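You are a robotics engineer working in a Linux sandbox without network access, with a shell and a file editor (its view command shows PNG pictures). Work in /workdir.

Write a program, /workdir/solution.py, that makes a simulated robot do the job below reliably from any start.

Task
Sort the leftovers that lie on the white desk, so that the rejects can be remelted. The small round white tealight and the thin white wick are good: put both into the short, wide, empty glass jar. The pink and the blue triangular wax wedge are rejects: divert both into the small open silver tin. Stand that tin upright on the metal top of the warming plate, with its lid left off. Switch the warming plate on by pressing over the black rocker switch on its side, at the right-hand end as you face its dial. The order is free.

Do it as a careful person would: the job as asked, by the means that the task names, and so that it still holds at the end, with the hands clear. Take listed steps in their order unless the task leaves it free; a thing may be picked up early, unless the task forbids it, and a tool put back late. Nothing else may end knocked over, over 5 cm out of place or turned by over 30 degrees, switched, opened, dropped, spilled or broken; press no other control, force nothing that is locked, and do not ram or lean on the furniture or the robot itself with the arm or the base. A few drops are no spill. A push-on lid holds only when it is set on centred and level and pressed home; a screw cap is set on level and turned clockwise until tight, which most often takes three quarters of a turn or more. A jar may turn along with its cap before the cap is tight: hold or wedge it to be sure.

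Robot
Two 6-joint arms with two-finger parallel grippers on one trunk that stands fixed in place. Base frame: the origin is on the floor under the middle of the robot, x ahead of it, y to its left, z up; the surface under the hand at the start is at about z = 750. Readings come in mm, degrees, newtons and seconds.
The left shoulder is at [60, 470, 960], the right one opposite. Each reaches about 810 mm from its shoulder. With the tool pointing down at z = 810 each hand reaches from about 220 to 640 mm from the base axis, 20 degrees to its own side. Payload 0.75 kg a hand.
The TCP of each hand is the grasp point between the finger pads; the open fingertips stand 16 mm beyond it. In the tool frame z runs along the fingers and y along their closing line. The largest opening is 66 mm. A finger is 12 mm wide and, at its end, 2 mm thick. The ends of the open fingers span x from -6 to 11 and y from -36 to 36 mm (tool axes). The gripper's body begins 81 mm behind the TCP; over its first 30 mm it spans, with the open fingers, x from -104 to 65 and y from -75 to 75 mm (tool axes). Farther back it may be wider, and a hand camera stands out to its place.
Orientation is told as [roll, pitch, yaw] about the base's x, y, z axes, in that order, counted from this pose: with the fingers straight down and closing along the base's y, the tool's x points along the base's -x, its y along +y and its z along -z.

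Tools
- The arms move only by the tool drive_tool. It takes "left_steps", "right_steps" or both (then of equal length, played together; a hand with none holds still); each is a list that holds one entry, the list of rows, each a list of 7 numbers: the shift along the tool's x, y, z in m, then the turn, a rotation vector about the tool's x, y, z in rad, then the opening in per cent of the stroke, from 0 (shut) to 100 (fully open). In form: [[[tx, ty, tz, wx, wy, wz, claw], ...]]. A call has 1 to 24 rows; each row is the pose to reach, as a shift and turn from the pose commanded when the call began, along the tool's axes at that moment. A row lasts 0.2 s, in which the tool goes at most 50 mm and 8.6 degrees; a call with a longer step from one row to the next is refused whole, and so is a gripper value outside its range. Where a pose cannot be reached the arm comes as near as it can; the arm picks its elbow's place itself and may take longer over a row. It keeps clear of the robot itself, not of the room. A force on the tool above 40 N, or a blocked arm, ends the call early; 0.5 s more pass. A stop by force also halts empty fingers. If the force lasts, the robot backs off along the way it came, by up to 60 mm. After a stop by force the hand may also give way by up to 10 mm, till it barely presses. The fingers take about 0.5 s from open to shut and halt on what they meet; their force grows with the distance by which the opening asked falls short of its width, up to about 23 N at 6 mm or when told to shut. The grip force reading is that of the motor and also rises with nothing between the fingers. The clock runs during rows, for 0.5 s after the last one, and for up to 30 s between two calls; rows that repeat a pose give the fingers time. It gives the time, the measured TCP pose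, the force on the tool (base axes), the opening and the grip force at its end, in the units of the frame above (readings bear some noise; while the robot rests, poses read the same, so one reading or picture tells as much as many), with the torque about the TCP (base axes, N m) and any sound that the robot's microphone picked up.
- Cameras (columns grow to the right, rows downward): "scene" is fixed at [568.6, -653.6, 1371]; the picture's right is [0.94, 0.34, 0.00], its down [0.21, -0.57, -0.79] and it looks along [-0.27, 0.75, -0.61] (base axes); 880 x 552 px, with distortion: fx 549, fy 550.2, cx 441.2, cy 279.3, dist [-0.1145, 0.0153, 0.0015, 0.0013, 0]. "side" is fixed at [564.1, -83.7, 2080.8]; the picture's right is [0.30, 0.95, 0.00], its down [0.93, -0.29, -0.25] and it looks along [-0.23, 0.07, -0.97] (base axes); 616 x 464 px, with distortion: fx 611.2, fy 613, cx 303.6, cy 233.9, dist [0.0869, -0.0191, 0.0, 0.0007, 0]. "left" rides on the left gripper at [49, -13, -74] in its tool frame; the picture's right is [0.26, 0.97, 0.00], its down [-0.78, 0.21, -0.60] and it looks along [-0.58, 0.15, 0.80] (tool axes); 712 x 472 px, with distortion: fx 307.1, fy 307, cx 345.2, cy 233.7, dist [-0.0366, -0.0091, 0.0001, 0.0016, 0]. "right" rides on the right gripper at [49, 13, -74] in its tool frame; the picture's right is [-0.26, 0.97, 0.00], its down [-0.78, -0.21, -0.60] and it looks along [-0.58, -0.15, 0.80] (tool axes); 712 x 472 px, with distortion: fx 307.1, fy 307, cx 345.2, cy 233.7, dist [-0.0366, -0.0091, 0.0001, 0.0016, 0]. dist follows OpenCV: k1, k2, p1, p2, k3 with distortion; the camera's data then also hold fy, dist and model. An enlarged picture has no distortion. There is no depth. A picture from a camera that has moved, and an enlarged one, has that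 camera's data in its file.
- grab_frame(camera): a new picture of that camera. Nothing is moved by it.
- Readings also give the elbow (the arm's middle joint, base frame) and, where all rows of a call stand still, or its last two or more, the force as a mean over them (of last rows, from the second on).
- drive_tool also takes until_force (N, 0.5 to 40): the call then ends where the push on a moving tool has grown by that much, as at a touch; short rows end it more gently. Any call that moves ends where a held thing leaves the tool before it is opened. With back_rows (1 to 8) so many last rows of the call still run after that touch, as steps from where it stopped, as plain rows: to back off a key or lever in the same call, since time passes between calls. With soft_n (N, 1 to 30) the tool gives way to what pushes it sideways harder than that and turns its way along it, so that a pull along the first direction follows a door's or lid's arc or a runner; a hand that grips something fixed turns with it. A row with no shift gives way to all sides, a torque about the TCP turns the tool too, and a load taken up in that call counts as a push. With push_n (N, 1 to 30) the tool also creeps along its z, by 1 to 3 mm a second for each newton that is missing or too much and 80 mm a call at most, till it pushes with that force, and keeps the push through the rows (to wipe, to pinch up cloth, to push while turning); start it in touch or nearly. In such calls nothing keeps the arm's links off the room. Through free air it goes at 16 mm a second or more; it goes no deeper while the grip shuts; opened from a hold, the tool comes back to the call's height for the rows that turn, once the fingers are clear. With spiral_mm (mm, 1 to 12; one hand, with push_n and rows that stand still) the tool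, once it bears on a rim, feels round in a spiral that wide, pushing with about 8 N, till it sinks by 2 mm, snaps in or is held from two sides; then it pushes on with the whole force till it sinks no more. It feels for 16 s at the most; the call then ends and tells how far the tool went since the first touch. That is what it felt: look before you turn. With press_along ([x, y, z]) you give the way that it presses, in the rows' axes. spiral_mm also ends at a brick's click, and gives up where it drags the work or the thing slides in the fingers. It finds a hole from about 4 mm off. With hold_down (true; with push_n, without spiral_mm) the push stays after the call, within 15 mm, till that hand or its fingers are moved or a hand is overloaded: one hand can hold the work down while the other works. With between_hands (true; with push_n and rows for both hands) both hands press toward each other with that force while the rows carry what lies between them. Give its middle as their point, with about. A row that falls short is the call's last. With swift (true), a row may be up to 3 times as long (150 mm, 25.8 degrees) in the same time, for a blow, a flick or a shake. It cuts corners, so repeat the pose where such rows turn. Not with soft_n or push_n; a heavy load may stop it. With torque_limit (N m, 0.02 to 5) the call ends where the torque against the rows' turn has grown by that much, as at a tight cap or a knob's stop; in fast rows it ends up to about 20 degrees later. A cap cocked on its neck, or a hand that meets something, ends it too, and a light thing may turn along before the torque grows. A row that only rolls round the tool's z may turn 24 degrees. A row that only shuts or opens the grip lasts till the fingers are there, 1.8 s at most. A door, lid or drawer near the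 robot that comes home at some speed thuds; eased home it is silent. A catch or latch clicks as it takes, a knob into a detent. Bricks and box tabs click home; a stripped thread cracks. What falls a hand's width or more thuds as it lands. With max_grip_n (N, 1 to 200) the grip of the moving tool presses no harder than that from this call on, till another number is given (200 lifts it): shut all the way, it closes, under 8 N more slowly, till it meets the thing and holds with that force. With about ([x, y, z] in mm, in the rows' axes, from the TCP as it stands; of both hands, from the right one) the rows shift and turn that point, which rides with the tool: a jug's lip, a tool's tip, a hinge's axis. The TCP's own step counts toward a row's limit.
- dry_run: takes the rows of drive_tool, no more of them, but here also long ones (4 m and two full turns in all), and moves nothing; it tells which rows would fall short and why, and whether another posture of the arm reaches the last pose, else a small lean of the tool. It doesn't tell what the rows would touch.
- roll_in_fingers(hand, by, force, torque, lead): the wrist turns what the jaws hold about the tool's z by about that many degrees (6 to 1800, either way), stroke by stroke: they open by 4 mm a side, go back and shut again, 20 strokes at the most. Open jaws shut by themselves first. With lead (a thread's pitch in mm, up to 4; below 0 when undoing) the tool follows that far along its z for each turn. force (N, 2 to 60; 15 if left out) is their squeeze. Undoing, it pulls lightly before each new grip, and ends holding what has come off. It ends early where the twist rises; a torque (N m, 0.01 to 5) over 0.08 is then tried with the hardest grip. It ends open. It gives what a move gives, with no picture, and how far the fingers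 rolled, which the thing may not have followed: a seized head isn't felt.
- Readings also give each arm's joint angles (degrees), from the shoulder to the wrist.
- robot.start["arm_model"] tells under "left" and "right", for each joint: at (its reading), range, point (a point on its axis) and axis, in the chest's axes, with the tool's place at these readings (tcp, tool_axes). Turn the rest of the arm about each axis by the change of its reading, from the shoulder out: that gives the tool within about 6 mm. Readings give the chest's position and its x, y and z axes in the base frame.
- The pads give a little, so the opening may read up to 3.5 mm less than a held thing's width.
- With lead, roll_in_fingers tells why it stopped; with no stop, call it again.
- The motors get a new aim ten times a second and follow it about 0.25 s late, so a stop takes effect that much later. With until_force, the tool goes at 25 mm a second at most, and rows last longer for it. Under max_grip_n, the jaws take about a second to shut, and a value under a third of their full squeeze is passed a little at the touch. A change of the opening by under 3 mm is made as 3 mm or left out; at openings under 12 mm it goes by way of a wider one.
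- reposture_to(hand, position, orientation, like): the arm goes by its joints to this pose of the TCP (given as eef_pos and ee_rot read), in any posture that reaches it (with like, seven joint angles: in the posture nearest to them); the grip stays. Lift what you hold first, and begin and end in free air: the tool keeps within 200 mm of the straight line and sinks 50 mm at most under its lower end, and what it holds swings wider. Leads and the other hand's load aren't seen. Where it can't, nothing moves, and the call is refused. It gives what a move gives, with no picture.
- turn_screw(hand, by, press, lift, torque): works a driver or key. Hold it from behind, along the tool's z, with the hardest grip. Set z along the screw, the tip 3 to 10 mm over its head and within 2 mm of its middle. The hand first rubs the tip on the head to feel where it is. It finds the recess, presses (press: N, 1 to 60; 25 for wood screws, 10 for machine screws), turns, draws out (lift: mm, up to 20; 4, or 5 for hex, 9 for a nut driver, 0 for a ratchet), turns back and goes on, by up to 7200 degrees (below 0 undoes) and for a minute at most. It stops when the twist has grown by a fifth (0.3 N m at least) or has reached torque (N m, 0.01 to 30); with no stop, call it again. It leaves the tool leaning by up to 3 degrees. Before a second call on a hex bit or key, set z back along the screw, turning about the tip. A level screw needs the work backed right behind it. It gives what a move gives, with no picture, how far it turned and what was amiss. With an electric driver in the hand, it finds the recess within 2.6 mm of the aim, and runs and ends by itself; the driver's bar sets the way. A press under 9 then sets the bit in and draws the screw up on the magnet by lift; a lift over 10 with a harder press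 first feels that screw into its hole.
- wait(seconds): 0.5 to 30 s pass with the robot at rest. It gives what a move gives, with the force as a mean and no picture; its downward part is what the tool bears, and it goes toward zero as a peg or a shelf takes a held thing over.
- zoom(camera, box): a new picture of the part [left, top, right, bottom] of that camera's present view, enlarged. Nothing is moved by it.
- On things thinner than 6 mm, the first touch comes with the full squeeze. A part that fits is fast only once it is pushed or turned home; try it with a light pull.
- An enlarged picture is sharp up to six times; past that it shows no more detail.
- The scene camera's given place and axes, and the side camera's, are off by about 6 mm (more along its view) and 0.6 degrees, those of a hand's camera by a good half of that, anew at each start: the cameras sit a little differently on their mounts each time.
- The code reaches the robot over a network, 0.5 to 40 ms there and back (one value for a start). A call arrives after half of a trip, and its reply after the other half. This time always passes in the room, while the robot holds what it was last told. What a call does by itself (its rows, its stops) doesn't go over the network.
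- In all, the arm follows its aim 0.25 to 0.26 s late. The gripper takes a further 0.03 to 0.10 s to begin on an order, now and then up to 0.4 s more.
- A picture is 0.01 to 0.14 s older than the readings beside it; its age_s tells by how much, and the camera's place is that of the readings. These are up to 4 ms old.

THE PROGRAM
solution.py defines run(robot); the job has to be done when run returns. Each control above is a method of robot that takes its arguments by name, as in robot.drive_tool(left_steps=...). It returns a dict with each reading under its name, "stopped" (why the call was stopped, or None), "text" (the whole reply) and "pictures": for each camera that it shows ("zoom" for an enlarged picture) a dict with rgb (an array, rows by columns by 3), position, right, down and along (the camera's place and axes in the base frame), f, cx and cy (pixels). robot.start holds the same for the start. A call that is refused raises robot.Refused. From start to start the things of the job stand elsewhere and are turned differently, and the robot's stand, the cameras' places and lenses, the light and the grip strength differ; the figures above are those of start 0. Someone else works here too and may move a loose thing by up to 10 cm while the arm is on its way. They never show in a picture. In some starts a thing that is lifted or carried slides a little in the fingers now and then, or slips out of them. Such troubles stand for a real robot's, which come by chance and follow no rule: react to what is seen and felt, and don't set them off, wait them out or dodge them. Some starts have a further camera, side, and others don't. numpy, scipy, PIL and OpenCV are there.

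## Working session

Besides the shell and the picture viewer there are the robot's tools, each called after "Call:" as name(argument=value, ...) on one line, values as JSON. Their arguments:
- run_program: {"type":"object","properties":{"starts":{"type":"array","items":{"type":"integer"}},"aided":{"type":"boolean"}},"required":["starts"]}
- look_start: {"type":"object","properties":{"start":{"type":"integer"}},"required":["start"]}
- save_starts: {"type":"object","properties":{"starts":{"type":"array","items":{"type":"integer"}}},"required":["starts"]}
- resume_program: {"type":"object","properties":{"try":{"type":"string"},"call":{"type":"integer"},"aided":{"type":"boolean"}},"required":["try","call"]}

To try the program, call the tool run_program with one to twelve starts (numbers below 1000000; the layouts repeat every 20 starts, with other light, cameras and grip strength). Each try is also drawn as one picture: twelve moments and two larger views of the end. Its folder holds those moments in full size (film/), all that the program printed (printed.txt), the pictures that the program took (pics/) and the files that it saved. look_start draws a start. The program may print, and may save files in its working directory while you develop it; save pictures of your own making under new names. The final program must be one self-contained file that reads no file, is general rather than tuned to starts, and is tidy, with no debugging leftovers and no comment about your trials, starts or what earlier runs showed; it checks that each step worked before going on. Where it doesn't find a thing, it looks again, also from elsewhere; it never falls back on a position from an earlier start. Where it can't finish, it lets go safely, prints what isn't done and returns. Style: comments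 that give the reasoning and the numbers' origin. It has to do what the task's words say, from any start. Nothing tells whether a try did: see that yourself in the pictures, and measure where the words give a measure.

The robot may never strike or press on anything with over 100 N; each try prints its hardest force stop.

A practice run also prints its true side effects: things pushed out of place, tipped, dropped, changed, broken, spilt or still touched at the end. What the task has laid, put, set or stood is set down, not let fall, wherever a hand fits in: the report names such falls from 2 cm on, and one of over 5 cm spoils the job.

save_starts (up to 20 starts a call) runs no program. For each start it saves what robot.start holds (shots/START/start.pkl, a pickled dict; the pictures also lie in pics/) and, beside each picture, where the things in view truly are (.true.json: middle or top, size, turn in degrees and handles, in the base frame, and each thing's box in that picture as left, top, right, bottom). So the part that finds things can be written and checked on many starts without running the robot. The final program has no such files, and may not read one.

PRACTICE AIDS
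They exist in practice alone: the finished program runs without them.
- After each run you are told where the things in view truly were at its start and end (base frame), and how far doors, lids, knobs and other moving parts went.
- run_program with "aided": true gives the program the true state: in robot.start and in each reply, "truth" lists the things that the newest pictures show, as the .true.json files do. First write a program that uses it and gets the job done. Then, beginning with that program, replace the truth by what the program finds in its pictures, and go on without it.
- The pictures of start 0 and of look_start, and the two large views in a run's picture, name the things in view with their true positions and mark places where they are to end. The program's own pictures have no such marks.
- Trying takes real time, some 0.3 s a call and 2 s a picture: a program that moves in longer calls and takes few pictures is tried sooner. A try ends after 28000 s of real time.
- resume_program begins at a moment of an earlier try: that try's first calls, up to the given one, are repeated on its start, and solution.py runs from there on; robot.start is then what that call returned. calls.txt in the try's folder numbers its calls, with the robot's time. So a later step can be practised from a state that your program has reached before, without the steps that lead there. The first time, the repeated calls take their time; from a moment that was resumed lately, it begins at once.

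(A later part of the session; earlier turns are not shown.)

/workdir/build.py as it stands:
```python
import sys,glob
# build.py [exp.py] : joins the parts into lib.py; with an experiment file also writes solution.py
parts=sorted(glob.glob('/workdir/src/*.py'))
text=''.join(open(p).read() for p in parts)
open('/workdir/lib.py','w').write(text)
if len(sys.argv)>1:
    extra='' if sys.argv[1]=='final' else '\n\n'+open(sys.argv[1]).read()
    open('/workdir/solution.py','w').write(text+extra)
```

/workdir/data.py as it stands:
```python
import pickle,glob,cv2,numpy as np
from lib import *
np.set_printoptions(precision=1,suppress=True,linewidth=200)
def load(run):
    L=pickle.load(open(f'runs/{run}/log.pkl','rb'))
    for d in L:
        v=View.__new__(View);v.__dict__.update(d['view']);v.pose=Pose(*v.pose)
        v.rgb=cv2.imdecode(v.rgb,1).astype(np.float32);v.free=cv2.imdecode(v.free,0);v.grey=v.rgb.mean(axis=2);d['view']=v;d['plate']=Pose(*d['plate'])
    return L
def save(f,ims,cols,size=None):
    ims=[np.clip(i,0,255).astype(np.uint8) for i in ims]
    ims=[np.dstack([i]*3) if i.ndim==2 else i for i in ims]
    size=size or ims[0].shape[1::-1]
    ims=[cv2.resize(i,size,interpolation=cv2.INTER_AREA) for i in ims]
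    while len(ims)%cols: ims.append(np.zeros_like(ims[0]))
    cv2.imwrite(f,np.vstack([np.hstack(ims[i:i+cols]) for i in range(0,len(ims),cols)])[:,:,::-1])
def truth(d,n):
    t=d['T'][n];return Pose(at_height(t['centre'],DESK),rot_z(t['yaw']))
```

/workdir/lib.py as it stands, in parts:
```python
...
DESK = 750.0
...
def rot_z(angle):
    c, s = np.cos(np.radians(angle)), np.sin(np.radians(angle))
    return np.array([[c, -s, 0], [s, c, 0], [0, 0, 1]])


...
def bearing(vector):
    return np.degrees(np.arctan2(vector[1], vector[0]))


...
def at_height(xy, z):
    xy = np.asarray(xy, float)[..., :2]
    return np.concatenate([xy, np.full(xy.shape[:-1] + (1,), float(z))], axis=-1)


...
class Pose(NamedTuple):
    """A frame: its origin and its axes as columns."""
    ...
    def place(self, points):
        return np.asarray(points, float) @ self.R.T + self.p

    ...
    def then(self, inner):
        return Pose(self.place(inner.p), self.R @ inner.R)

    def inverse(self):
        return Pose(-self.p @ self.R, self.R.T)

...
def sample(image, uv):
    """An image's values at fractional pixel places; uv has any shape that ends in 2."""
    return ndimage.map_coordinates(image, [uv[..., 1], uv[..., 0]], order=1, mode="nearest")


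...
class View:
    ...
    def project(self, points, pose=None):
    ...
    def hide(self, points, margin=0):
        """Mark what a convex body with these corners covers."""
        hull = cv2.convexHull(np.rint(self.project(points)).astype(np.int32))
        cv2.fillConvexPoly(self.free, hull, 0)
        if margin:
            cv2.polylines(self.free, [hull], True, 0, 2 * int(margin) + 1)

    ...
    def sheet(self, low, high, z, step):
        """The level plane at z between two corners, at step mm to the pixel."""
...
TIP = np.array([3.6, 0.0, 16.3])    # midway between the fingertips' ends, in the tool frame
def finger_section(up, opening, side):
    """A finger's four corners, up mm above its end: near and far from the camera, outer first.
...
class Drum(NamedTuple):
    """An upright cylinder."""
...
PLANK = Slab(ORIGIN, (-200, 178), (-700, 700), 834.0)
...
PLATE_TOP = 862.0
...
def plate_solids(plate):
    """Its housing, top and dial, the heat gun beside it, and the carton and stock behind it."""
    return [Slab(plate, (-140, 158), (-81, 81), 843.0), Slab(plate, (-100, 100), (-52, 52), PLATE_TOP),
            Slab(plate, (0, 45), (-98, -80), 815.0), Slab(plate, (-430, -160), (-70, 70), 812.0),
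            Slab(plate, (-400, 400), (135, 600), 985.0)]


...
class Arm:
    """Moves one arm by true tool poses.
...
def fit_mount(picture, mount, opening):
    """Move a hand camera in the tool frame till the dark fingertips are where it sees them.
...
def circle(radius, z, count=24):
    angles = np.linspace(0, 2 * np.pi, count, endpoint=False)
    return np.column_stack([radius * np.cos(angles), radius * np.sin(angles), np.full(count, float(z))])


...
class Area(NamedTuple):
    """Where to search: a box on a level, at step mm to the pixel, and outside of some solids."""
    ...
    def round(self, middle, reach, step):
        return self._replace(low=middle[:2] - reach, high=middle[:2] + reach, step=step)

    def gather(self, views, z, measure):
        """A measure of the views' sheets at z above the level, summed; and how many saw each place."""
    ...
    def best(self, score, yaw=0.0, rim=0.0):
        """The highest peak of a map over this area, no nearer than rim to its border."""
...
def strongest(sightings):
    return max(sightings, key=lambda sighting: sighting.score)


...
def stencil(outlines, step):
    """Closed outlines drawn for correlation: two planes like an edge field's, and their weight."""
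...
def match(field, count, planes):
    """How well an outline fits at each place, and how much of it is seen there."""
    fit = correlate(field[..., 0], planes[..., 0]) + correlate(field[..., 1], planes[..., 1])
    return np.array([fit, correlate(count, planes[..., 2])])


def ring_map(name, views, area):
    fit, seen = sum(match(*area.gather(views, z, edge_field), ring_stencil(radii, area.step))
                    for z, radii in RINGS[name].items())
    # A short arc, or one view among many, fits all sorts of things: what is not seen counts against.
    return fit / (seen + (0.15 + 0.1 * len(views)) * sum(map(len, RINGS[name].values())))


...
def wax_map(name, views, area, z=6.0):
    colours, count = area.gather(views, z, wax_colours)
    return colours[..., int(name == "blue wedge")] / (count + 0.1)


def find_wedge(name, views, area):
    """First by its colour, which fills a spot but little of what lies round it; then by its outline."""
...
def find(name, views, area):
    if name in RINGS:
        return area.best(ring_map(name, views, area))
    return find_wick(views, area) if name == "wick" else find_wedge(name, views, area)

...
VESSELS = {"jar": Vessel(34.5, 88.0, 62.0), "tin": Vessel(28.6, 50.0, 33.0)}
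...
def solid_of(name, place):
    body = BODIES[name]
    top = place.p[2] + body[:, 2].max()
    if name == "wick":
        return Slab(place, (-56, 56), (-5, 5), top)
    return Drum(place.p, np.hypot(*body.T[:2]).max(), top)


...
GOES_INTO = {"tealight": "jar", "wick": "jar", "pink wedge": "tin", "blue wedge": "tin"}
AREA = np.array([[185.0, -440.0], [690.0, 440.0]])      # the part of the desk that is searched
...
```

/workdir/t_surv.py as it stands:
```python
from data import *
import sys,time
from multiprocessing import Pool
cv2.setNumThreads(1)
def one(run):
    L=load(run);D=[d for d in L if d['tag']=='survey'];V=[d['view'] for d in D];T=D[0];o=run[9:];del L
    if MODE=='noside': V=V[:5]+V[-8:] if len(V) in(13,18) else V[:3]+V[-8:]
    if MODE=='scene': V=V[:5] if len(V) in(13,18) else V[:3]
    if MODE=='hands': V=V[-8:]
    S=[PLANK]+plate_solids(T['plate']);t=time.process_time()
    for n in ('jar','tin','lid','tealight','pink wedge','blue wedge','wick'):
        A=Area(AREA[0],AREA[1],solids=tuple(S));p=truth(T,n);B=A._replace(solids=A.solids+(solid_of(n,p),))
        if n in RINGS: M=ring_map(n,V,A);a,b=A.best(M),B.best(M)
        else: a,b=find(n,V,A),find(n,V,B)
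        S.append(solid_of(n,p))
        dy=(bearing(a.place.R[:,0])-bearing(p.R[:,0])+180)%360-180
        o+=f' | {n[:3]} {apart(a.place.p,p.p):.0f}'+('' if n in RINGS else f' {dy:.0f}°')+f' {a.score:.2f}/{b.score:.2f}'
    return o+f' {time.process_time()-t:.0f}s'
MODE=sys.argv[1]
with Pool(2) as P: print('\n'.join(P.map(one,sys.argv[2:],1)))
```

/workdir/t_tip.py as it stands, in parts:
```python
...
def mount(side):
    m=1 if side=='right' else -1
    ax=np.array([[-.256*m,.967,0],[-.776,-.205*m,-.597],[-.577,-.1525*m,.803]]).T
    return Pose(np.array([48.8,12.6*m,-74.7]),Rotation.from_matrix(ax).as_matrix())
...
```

View /workdir/start0/pics/000_scene.png

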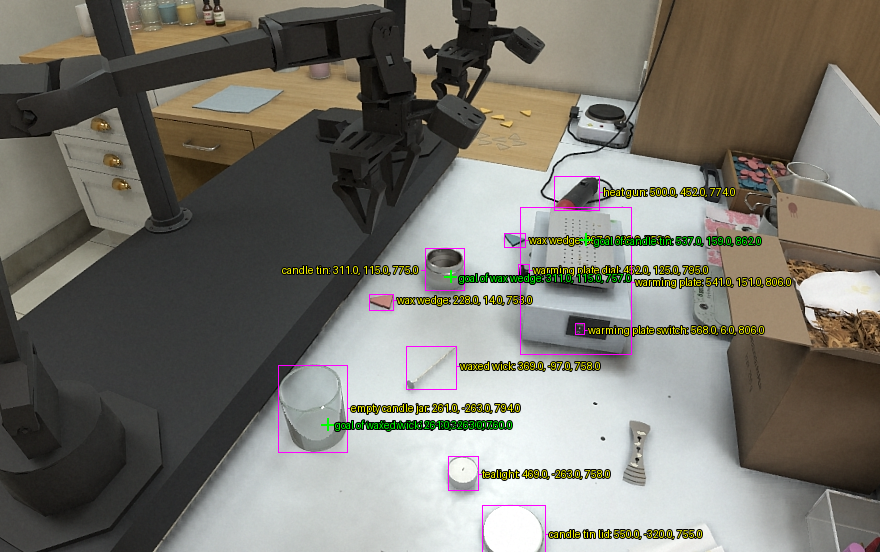

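```bash
cd /workdir && python3 build.py && R="016_start4 016_start8 016_start13 016_start18 016_start22 013_start0 013_start1 013_start3"; for m in all noside hands; do echo $m; python3 t_surv.py $m $R; done
```

```text
all
4 | jar 3 0.42/0.07 | tin 5 0.27/0.08 | lid 4 0.18/0.10 | tea 4 0.41/0.13 | pin 4 -1° 0.45/0.00 | blu 5 -2° 0.51/0.00 | wic 2 0° 0.57/0.29 29s
8 | jar 1 0.43/0.06 | tin 2 0.22/0.05 | lid 1 0.25/0.11 | tea 3 0.33/0.12 | pin 2 0° 0.56/0.00 | blu 3 -0° 0.59/0.00 | wic 4 0° 0.59/0.19 28s
13 | jar 1 0.36/0.07 | tin 3 0.40/0.04 | lid 5 0.24/0.12 | tea 3 0.36/0.12 | pin 2 -1° 0.65/0.00 | blu 5 1° 0.76/0.00 | wic 2 0° 0.53/0.14 26s
18 | jar 1 0.50/0.08 | tin 1 0.30/0.07 | lid 2 0.24/0.11 | tea 1 0.39/0.12 | pin 1 -1° 0.74/0.00 | blu 2 0° 0.67/0.00 | wic 1 2° 0.68/0.23 27s
22 | jar 4 0.53/0.07 | tin 4 0.23/0.05 | lid 6 0.27/0.10 | tea 5 0.32/0.17 | pin 4 -0° 0.62/0.00 | blu 4 1° 0.54/0.00 | wic 4 0° 0.71/0.28 27s
0 | jar 3 0.30/0.07 | tin 4 0.34/0.06 | lid 3 0.26/0.11 | tea 1 0.41/0.13 | pin 4 2° 0.65/0.00 | blu 5 1° 0.62/0.00 | wic 4 0° 0.59/0.20 27s
1 | jar 8 0.37/0.08 | tin 6 0.30/0.08 | lid 9 0.24/0.13 | tea 6 0.35/0.14 | pin 6 -0° 0.56/0.00 | blu 5 -2° 0.64/0.00 | wic 10 2° 0.64/0.18 27s
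3 | jar 2 0.39/0.09 | tin 4 0.30/0.07 | lid 4 0.24/0.16 | tea 5 0.38/0.14 | pin 4 1° 0.70/0.00 | blu 5 1° 0.73/0.00 | wic 3 -2° 0.64/0.35 28s
noside
4 | jar 3 0.36/0.07 | tin 5 0.23/0.09 | lid 5 0.26/0.12 | tea 4 0.44/0.13 | pin 2 -1° 0.38/0.00 | blu 5 -2° 0.51/0.00 | wic 1 0° 0.50/0.30 27s
8 | jar 1 0.37/0.07 | tin 4 0.21/0.06 | lid 1 0.29/0.14 | tea 3 0.40/0.14 | pin 2 0° 0.59/0.00 | blu 3 -0° 0.62/0.00 | wic 4 -1° 0.57/0.23 28s
13 | jar 1 0.33/0.07 | tin 3 0.37/0.05 | lid 5 0.24/0.14 | tea 3 0.42/0.14 | pin 3 -1° 0.67/0.00 | blu 5 1° 0.81/0.00 | wic 3 -1° 0.49/0.22 24s
18 | jar 1 0.53/0.09 | tin 1 0.32/0.08 | lid 2 0.33/0.12 | tea 1 0.45/0.14 | pin 1 -1° 0.79/0.00 | blu 2 0° 0.68/0.00 | wic 1 1° 0.66/0.23 23s
22 | jar 4 0.49/0.08 | tin 4 0.22/0.06 | lid 6 0.26/0.11 | tea 5 0.33/0.17 | pin 4 -0° 0.60/0.00 | blu 4 1° 0.53/0.00 | wic 5 0° 0.71/0.24 22s
0 | jar 3 0.21/0.08 | tin 4 0.31/0.07 | lid 3 0.36/0.14 | tea 2 0.45/0.20 | pin 4 -1° 0.70/0.00 | blu 5 1° 0.61/0.00 | wic 4 1° 0.60/0.20 23s
1 | jar 8 0.37/0.09 | tin 6 0.31/0.08 | lid 10 0.31/0.15 | tea 8 0.34/0.15 | pin 6 -0° 0.71/0.00 | blu 5 -2° 0.76/0.00 | wic 12 2° 0.59/0.26 22s
3 | jar 2 0.39/0.12 | tin 4 0.27/0.08 | lid 6 0.28/0.20 | tea 5 0.42/0.20 | pin 4 1° 0.75/0.00 | blu 5 1° 0.69/0.00 | wic 3 -2° 0.63/0.35 22s
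hands
4 | jar 4 0.27/0.08 | tin 5 0.21/0.13 | lid 4 0.34/0.15 | tea 4 0.54/0.18 | pin 2 -1° 0.47/0.00 | blu 4 1° 0.62/0.00 | wic 1 -1° 0.56/0.29 22s
8 | jar 0 0.33/0.07 | tin 4 0.25/0.09 | lid 1 0.30/0.11 | tea 2 0.48/0.16 | pin 3 0° 0.51/0.00 | blu 4 -0° 0.64/0.00 | wic 4 2° 0.58/0.29 22s
13 | jar 1 0.36/0.09 | tin 3 0.33/0.07 | lid 4 0.23/0.17 | tea 3 0.24/0.18 | pin 2 -1° 0.61/0.00 | blu 5 1° 0.80/0.00 | wic 3 0° 0.44/0.25 19s
18 | jar 1 0.46/0.09 | tin 2 0.34/0.11 | lid 2 0.37/0.15 | tea 1 0.53/0.18 | pin 1 -1° 0.80/0.00 | blu 2 0° 0.81/0.00 | wic 2 0° 0.70/0.29 20s
22 | jar 4 0.40/0.09 | tin 4 0.21/0.09 | lid 6 0.34/0.15 | tea 5 0.49/0.19 | pin 4 -0° 0.55/0.00 | blu 3 -2° 0.48/0.00 | wic 4 0° 0.77/0.24 19s
0 | jar 3 0.20/0.08 | tin 5 0.29/0.09 | lid 3 0.39/0.13 | tea 2 0.41/0.20 | pin 4 -1° 0.67/0.00 | blu 6 1° 0.54/0.00 | wic 3 1° 0.65/0.30 17s
1 | jar 8 0.28/0.09 | tin 7 0.29/0.10 | lid 9 0.44/0.16 | tea 7 0.39/0.18 | pin 6 -0° 0.59/0.00 | blu 6 1° 0.66/0.00 | wic 7 -180° 0.57/0.28 17s
3 | jar 2 0.43/0.08 | tin 3 0.27/0.08 | lid 5 0.36/0.17 | tea 5 0.47/0.19 | pin 4 1° 0.67/0.00 | blu 3 1° 0.58/0.00 | wic 3 1° 0.66/0.39 16s
```

```bash
cd /workdir && cat > t_chk.py <<'E'
from data import *
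ims=[]
for r in ('016_start4','016_start8','016_start13','016_start18','016_start22'):
    L=load(r)
    for d in L:
        if d['tag'].startswith('check'):
            n=d['tag'][6:];v=d['view']
            ves='tin' if n=='tin' else GOES_INTO[n]
            c=np.array(d['T'][ves]['centre'])
            uv=v.project(c[None])[0];h=130
            a=np.pad(v.rgb,((200,200),(200,200),(0,0)));x,y=(uv+200).astype(int)
            ims.append(a[y-h:y+h,x-h:x+h])
save('/tmp/a.png',ims,5)
E
python3 t_chk.py
```

```text
(no output)
```

View /tmp/a.png

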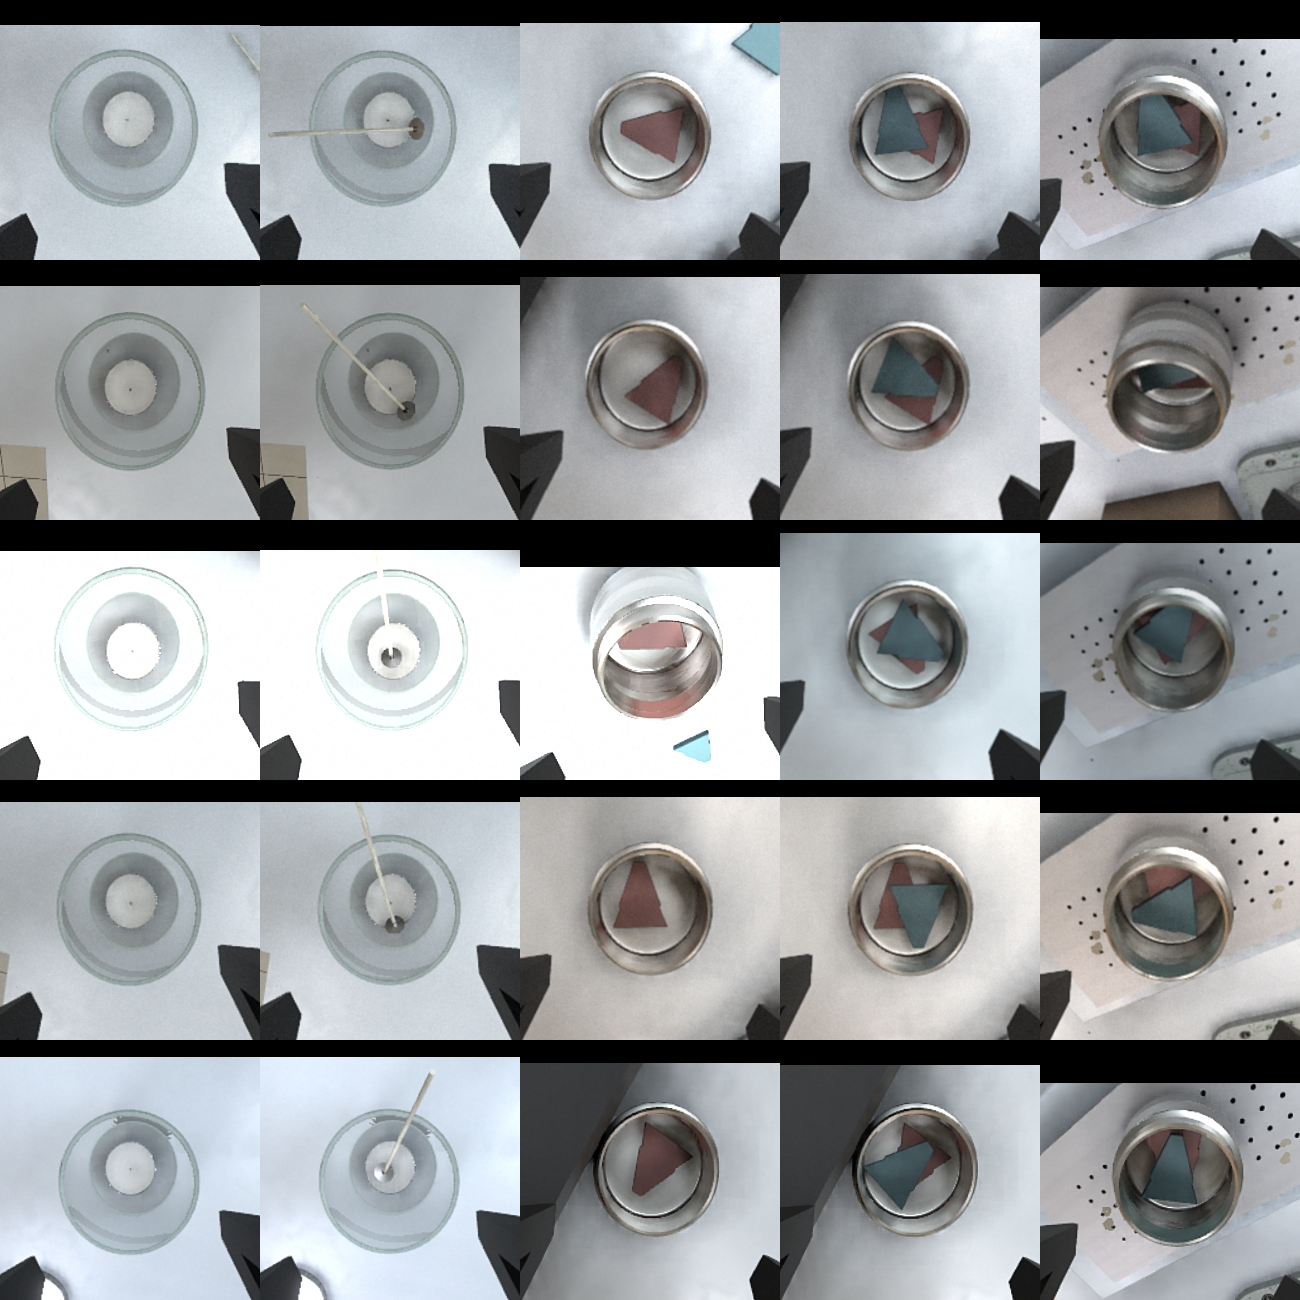

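```bash
cd /workdir && cat > t_in.py <<'E'
from data import *
import copy
def rect(a,b): return np.array([[a,b],[-a,b],[-a,-b],[a,-b]],float)
def seen_from(v,F):
    w=copy.copy(v);w.pose=F.inverse().then(v.pose);return w
def tl(V,p):
    a=Area(p-60,p+60,p[2]+7,.5).round(p,60,.5);return a.best(ring_map('tealight',V,a),rim=40).score
def wk(V,p):
    a=Area(p-60,p+60,p[2],.5).round(p,60,.5);f,c=a.gather(V,50,edge_field)
    M=(match(f,c,stencil([rect(25,1.4)@rot_z(y)[:2,:2].T],.5)) for y in range(0,180,3))
    return strongest(a.best(fit/(seen+.25),rim=42) for fit,seen in M).score
def wax(V,p,n):
    a=Area(p-60,p+60,p[2],.5).round(p,85,.5);m=wax_map(n,V,a,50);g=np.hypot(*(np.indices(m.shape)*.5-85))
    return m[g<28].sum()*.25
for r in ('016_start4','016_start8','016_start13','016_start18','016_start22','013_start0','013_start1','013_start3'):
    L=load(r);o=r[9:]
    for d in L:
        V=[d['view']];t=d['tag']
        if t in('check tealight','check wick') :
            p=truth(d,'jar').p;o+=f' | {t[6:9]} tea {tl(V,p):.2f} wick {wk(V,p):.2f}'
        if t=='spot jar' and d['held'][0]=='tealight': p=truth(d,'jar').p;o+=f' (empty {tl(V,p):.2f} {wk(V,p):.2f})'
        if t in('check pink wedge','check blue wedge','check tin'):
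            p=at_height(d['T']['tin']['centre'],DESK if t!='check tin' else PLATE_TOP);o+=f' | {t[6:9]} {wax(V,p,"pink wedge"):.0f} {wax(V,p,"blue wedge"):.0f}'
            a=Area(p,p,p[2]).round(p,85,.5);s=a.best(ring_map('tin',V,a));o+=f' r{s.score:.2f}'
        if t.startswith('lamp'):
            F=d['plate'].then(Pose(np.array([-93.5,-81.,-65]),np.array([[0,1,0],[0,0,-1],[-1,0,0.]])))
            s=seen_from(d['view'],F).sheet([-30,-30],[30,30],0,.5);g=np.hypot(*(np.indices(s.seen.shape)*.5-30))
            o+=f'\n    {t} {s.rgb[g<3].mean(0)} ring {np.median(s.rgb[(g>7)&(g<9)],0)} hi {np.percentile(s.rgb[g>12],90,axis=0)}'
        if t=='switch':
            F=d['plate'].then(Pose(np.array([154.,20.25,-57.75]),np.array([[0,0,1],[0,1,0],[-1,0,0.]])))
            a=Area(np.array([-45,-55.]),np.array([45,55.]),0,.5);f,c=a.gather([seen_from(d['view'],F)],0,edge_field);fit,seen=match(f,c,stencil([rect(18.75,30.75)],.5))
            s=a.best(fit/(seen+.25),rim=33);b=a._replace(solids=(Drum(s.place.p,-4,0),)).best(fit/(seen+.25));o+=f'\n    panel {s.place.p[:2]} {s.score:.2f}/{b.score:.2f}'
    print(o)
E
python3 t_in.py
```

```text
4
    lamp off [55.4 28.2 27.4] ring [34.1 42.7 49.1] hi [104.8 114.7 124.1] (empty 0.22 0.14) (empty 0.20 0.17) | tea tea 0.43 wick 0.17 | wic tea 0.37 wick 0.34 | pin 559 0 r0.39 | blu 282 454 r0.43 | tin 186 437 r0.39
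    panel [-0.3 -0.5] 0.67/0.54
    lamp on [248.5 176.  162.7] ring [58.7 47.3 53.8] hi [119.4 130.  140.2]
8
    lamp off [58.4 40.1 40.4] ring [34.7 41.5 46.7] hi [109.4 116.9 123.8] (empty 0.26 0.41) (empty 0.17 0.34) | tea tea 0.38 wick 0.19 | wic tea 0.40 wick 0.50 | pin 620 0 r0.35 | blu 418 452 r0.42 | tin 37 94 r0.45
    panel [ 0.5 -1.9] 0.62/0.56
    lamp on [226.1 153.3 143.5] ring [46.9 40.  44.6] hi [106.4 113.6 120.3]
13
    lamp off [99.3 58.9 58.2] ring [64.  76.2 84.7] hi [181.5 194.5 205.3] (empty 0.18 0.25) (empty 0.17 0.24) | tea tea 0.40 wick 0.26 | wic tea 0.36 wick 0.40 | pin 677 0 r0.29 | blu 131 461 r0.42 | tin 43 336 r0.46
    panel [-0.5  0.6] 0.78/0.63
    lamp on [254.9 254.4 246.6] ring [97.7 79.  87.3] hi [190.9 203.7 215. ]
18
    lamp off [55.5 38.3 40.4] ring [33.4 41.2 47. ] hi [102.5 111.5 119.8] (empty 0.19 0.14) (empty 0.23 0.19) | tea tea 0.46 wick 0.17 | wic tea 0.43 wick 0.48 | pin 501 0 r0.39 | blu 256 480 r0.43 | tin 150 644 r0.45
    panel [-0.6  0.6] 0.83/0.58
    lamp on [250.9 177.2 165.9] ring [58.8 46.3 52.3] hi [118.6 127.9 137.6]
22
    lamp off [64.8 34.7 35.5] ring [42.5 53.2 62.2] hi [128.7 143.3 158.7] (empty 0.27 0.15) (empty 0.30 0.14) | tea tea 0.41 wick 0.20 | wic tea 0.48 wick 0.46 | pin 506 0 r0.39 | blu 178 496 r0.37 | tin 149 604 r0.45
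    panel [-1.  2.] 0.73/0.60
    lamp on [246.2 183.3 176.4] ring [63.2 49.2 57.8] hi [123.8 137.  152. ]
0
    lamp off [56.9 33.3 33. ] ring [36.7 45.8 51.8] hi [113.7 124.8 133.5] (empty 0.19 0.16) (empty 0.20 0.20) | tea tea 0.50 wick 0.18 | wic tea 0.45 wick 0.46 | pin 515 0 r0.41 | blu 237 473 r0.45 | tin 107 557 r0.41
    panel [-0.9  1.1] 0.89/0.58
    lamp on [242.9 176.3 163.9] ring [63.2 47.6 53.4] hi [119.6 130.3 139.6]
1
    lamp off [64.5 39.3 38.4] ring [40. 46. 50.] hi [118.7 121.8 126.2] (empty 0.30 0.25) (empty 0.36 0.23) | tea tea 0.48 wick 0.17 | wic tea 0.46 wick 0.54 | pin 695 0 r0.35 | blu 365 470 r0.39 | tin 187 387 r0.45
    panel [-1.2  0.6] 0.73/0.57
    lamp on [227.8 153.3 141.2] ring [59.7 44.1 47.8] hi [115.4 118.  122.5]
3
    lamp off [63.3 35.8 34.6] ring [38.5 45.1 49.7] hi [116.8 123.6 128.1] (empty 0.23 0.15) (empty 0.25 0.16) | tea tea 0.63 wick 0.16 | wic tea 0.54 wick 0.44 | pin 567 0 r0.38 | blu 227 503 r0.42 | tin 111 697 r0.41
    panel [-1.8  2.2] 0.62/0.56
    lamp on [222.5 162.5 152.8] ring [65.5 49.9 54.2] hi [124.7 131.4 136.4]
```

```bash
cd /workdir && cat > t_hold.py <<'E'
from data import *
ims=[]
for r in ('016_start4','016_start13','016_start18'):
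    L=load(r);seen=set()
    for d in L:
        if d['tag'].startswith('hold') and d['tag'] not in seen:
            seen.add(d['tag']);v=d['view'];a=v.rgb.copy()
            side,pose,op,ld=d['arm'];pose=Pose(*pose)
            for u in v.project(pose.place(ld)): cv2.circle(a,tuple(np.rint(u).astype(int)),1,(0,255,0),-1)
            uv=v.project(pose.place(TIP)[None])[0];h=150
            a=np.pad(a,((200,200),(200,200),(0,0)));x,y=(uv+200).astype(int)
            ims.append(a[y-h-30:y+h-30,x-h:x+h])
save('/tmp/a.png',ims,5)
E
python3 t_hold.py
```

```text
(no output)
```

View /tmp/a.png

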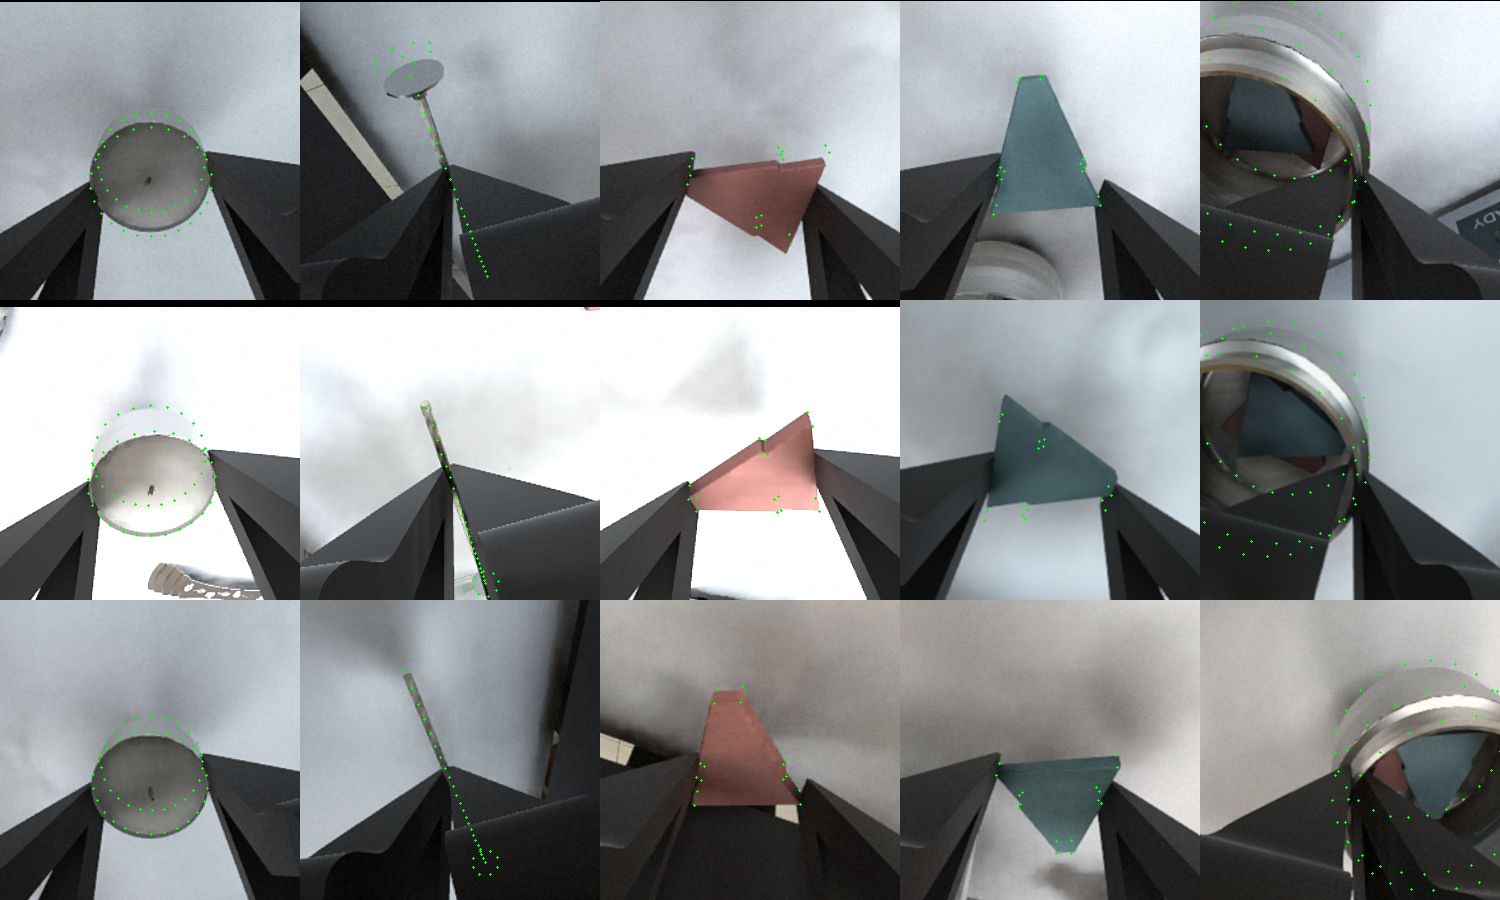

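```bash
cd /workdir && cat > t_in2.py <<'E'
from data import *
import copy
from multiprocessing import Pool
cv2.setNumThreads(1)
def rect(a,b): return np.array([[a,b],[-a,b],[-a,-b],[a,-b]],float)
def seen_from(v,F):
    w=copy.copy(v);w.pose=F.inverse().then(v.pose);return w
def tl(V,p):
    a=Area(p-60,p+60,p[2]+7,.5).round(p,60,.5);s=a.best(ring_map('tealight',V,a),rim=40)
    g=lambda r:np.median(sample(V[0].grey,V[0].project(s.place.place(circle(r,16)))))
    return f'{s.score:.2f} x{g(14)/g(23):.2f}'
def one(r):
    L=load(r);o=r[9:];last=None
    for d in L:
        V=[d['view']];t=d['tag']
        if t in('check tealight',) : o+=f' | tea {tl(V,truth(d,"jar").p)}'
        if t=='spot jar' and d['held'][0]=='tealight': o+=f' (empty {tl(V,truth(d,"jar").p)})'
        if t.startswith('hold') and 'wedge' in t:
            side,pose,op,ld=d['arm'];pose=Pose(*pose);v=d['view'];v.free=np.pad(np.ones_like(v.grey[2:-2,2:-2],np.uint8),2)
            for s_,(lo,hi) in itertools.product((-1,1),((0,30),(30,62))): v.hide(pose.place(np.vstack([finger_section(u,op,s_) for u in (lo,hi)])),v.focal[0]/55)
            F=pose.then(Pose(*d['held'][1]).inverse());a=Area(np.full(2,-70.),np.full(2,70.),0,1.)
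            s=find_wedge(t[5:],[seen_from(v,F)],a);T=d['T'][t[5:]]
            o+=f' | W {s.place.p[:2]} {bearing(s.place.R[:,0]):.0f}° {s.score:.2f}'
        if t.startswith('spot') and not d['held'] and last!=t:
            n=t[5:];S=[PLANK]+plate_solids(d['plate'])+[solid_of(m,truth(d,m)) for m in d['T'] if m not in d['done']]
            a=Area(AREA[0],AREA[1],solids=tuple(S)).round(truth(d,n).p,150,1.)
            o+=' N'+'/'.join(f'{find(m,V,a).score:.2f}' for m in VESSELS)
        last=t
    return o
with Pool(2) as P: print('\n'.join(P.map(one,('016_start4','016_start8','016_start13','016_start18','016_start22','013_start0','013_start1','013_start3'),1)))
class R: pass
o=''
for k in range(20):
    R.start=pickle.load(open(f'shots/{k}/start.pkl','rb'))
    for s in ('left','right'):
        a=Arm(R,s);m,q=fit_mount(R.start['pictures'][s],a.mount,a.opening);o+=f' {q:.2f}({np.linalg.norm(m.p-a.mount.p):.0f})'
print(o)
E
python3 t_in2.py
```

```text
4 N0.15/0.20 (empty 0.22 x1.02) (empty 0.20 x1.01) | tea 0.43 x1.40 N0.12/0.15 N0.13/0.14 N0.13/0.18 | W [-4.   0.3] 0° 0.63 | W [-1.8  0.5] 0° 0.64 N0.12/0.14 | W [0.7 0.6] 0° 0.62 | W [0.8 0.5] 0° 0.65 N0.12/0.14
8 N0.10/0.11 (empty 0.26 x1.05) (empty 0.17 x1.02) | tea 0.38 x1.42 N0.14/0.16 N0.11/0.11 | W [ 0.5 -0.1] 0° 0.65 | W [ 0.4 -0.2] 0° 0.91 N0.13/0.12 | W [-3.8  0.9] 0° 0.71 | W [-3.8  0.9] 0° 0.72 | W [-3.8  0.9] 0° 0.73 N0.11/0.10
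13 N0.10/0.11 (empty 0.18 x1.00) (empty 0.17 x1.00) | tea 0.40 x1.30 N0.14/0.14 N0.12/0.17 | W [0.6 0.1] 0° 0.86 | W [ 0.4 -0.2] 0° 0.68 N0.12/0.10 | W [-6.6  1.8] 0° 0.50 | W [-5.9  0.3] 0° 0.70 N0.12/0.09
18 N0.11/0.18 (empty 0.19 x1.05) (empty 0.23 x1.04) | tea 0.46 x1.41 N0.09/0.11 N0.10/0.13 | W [-0.8 -0.1] 0° 0.54 | W [-0.8  0.1] 0° 0.77 N0.12/0.13 | W [-0.5 -0.2] 0° 0.58 | W [-0.6  0.1] 0° 0.81 N0.12/0.10
22 N0.15/0.14 (empty 0.27 x0.99) (empty 0.30 x1.02) | tea 0.41 x1.41 N0.12/0.13 N0.12/0.17 N0.11/0.12 N0.12/0.13 | W [-4.2  0.2] 0° 0.74 | W [-4.2  0.2] 0° 0.84 N0.10/0.15 | W [-2.   0.6] 0° 0.62 | W [-1.8  0.5] 0° 0.65 N0.11/0.11
0 N0.15/0.24 (empty 0.19 x1.04) (empty 0.20 x0.98) | tea 0.50 x1.44 N0.16/0.13 N0.10/0.09 | W [0.3 3.6] 3° 0.61 | W [0.4 3.2] 3° 0.84 N0.11/0.15 N0.12/0.21 | W [-3.8  0.5] 0° 0.62 | W [-3.5  0.2] -3° 0.75 N0.11/0.16
1 N0.14/0.15 (empty 0.30 x1.05) (empty 0.36 x0.83) | tea 0.48 x1.45 N0.16/0.19 N0.13/0.12 | W [7.9 1.6] 0° 0.60 | W [6.8 0.6] 0° 0.79 N0.13/0.11 | W [-0.   2.7] 0° 0.54 | W [1.  0.3] 0° 0.67 | W [0.9 0.4] 0° 0.72 N0.11/0.12
3 N0.13/0.12 (empty 0.23 x1.01) (empty 0.25 x1.05) | tea 0.63 x1.45 N0.15/0.20 N0.11/0.16 | W [4.6 0.3] 0° 0.75 | W [4.6 0.2] 0° 0.75 | W [4.6 0.3] 0° 0.78 N0.10/0.10 | W [ 4.3 -0.2] 0° 0.52 | W [ 4. -0.] 0° 0.75 N0.11/0.13
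 1.00(3) 1.00(5) 0.94(1) 1.00(2) 0.98(7) 0.98(4) 0.78(5) 1.00(6) 0.92(2) 0.98(1) 0.96(4) 1.00(5) 0.92(4) 1.00(6) 1.00(5) 1.00(3) 0.92(3) 1.00(4) 0.96(8) 1.00(3) 0.98(9) 1.00(5) 0.98(12) 1.00(4) 0.98(4) 0.98(3) 0.96(2) 1.00(6) 0.76(5) 1.00(9) 0.92(9) 1.00(3) 0.76(1) 1.00(3) 1.00(9) 1.00(3) 0.98(7) 1.00(6) 0.98(2) 1.00(5)
```

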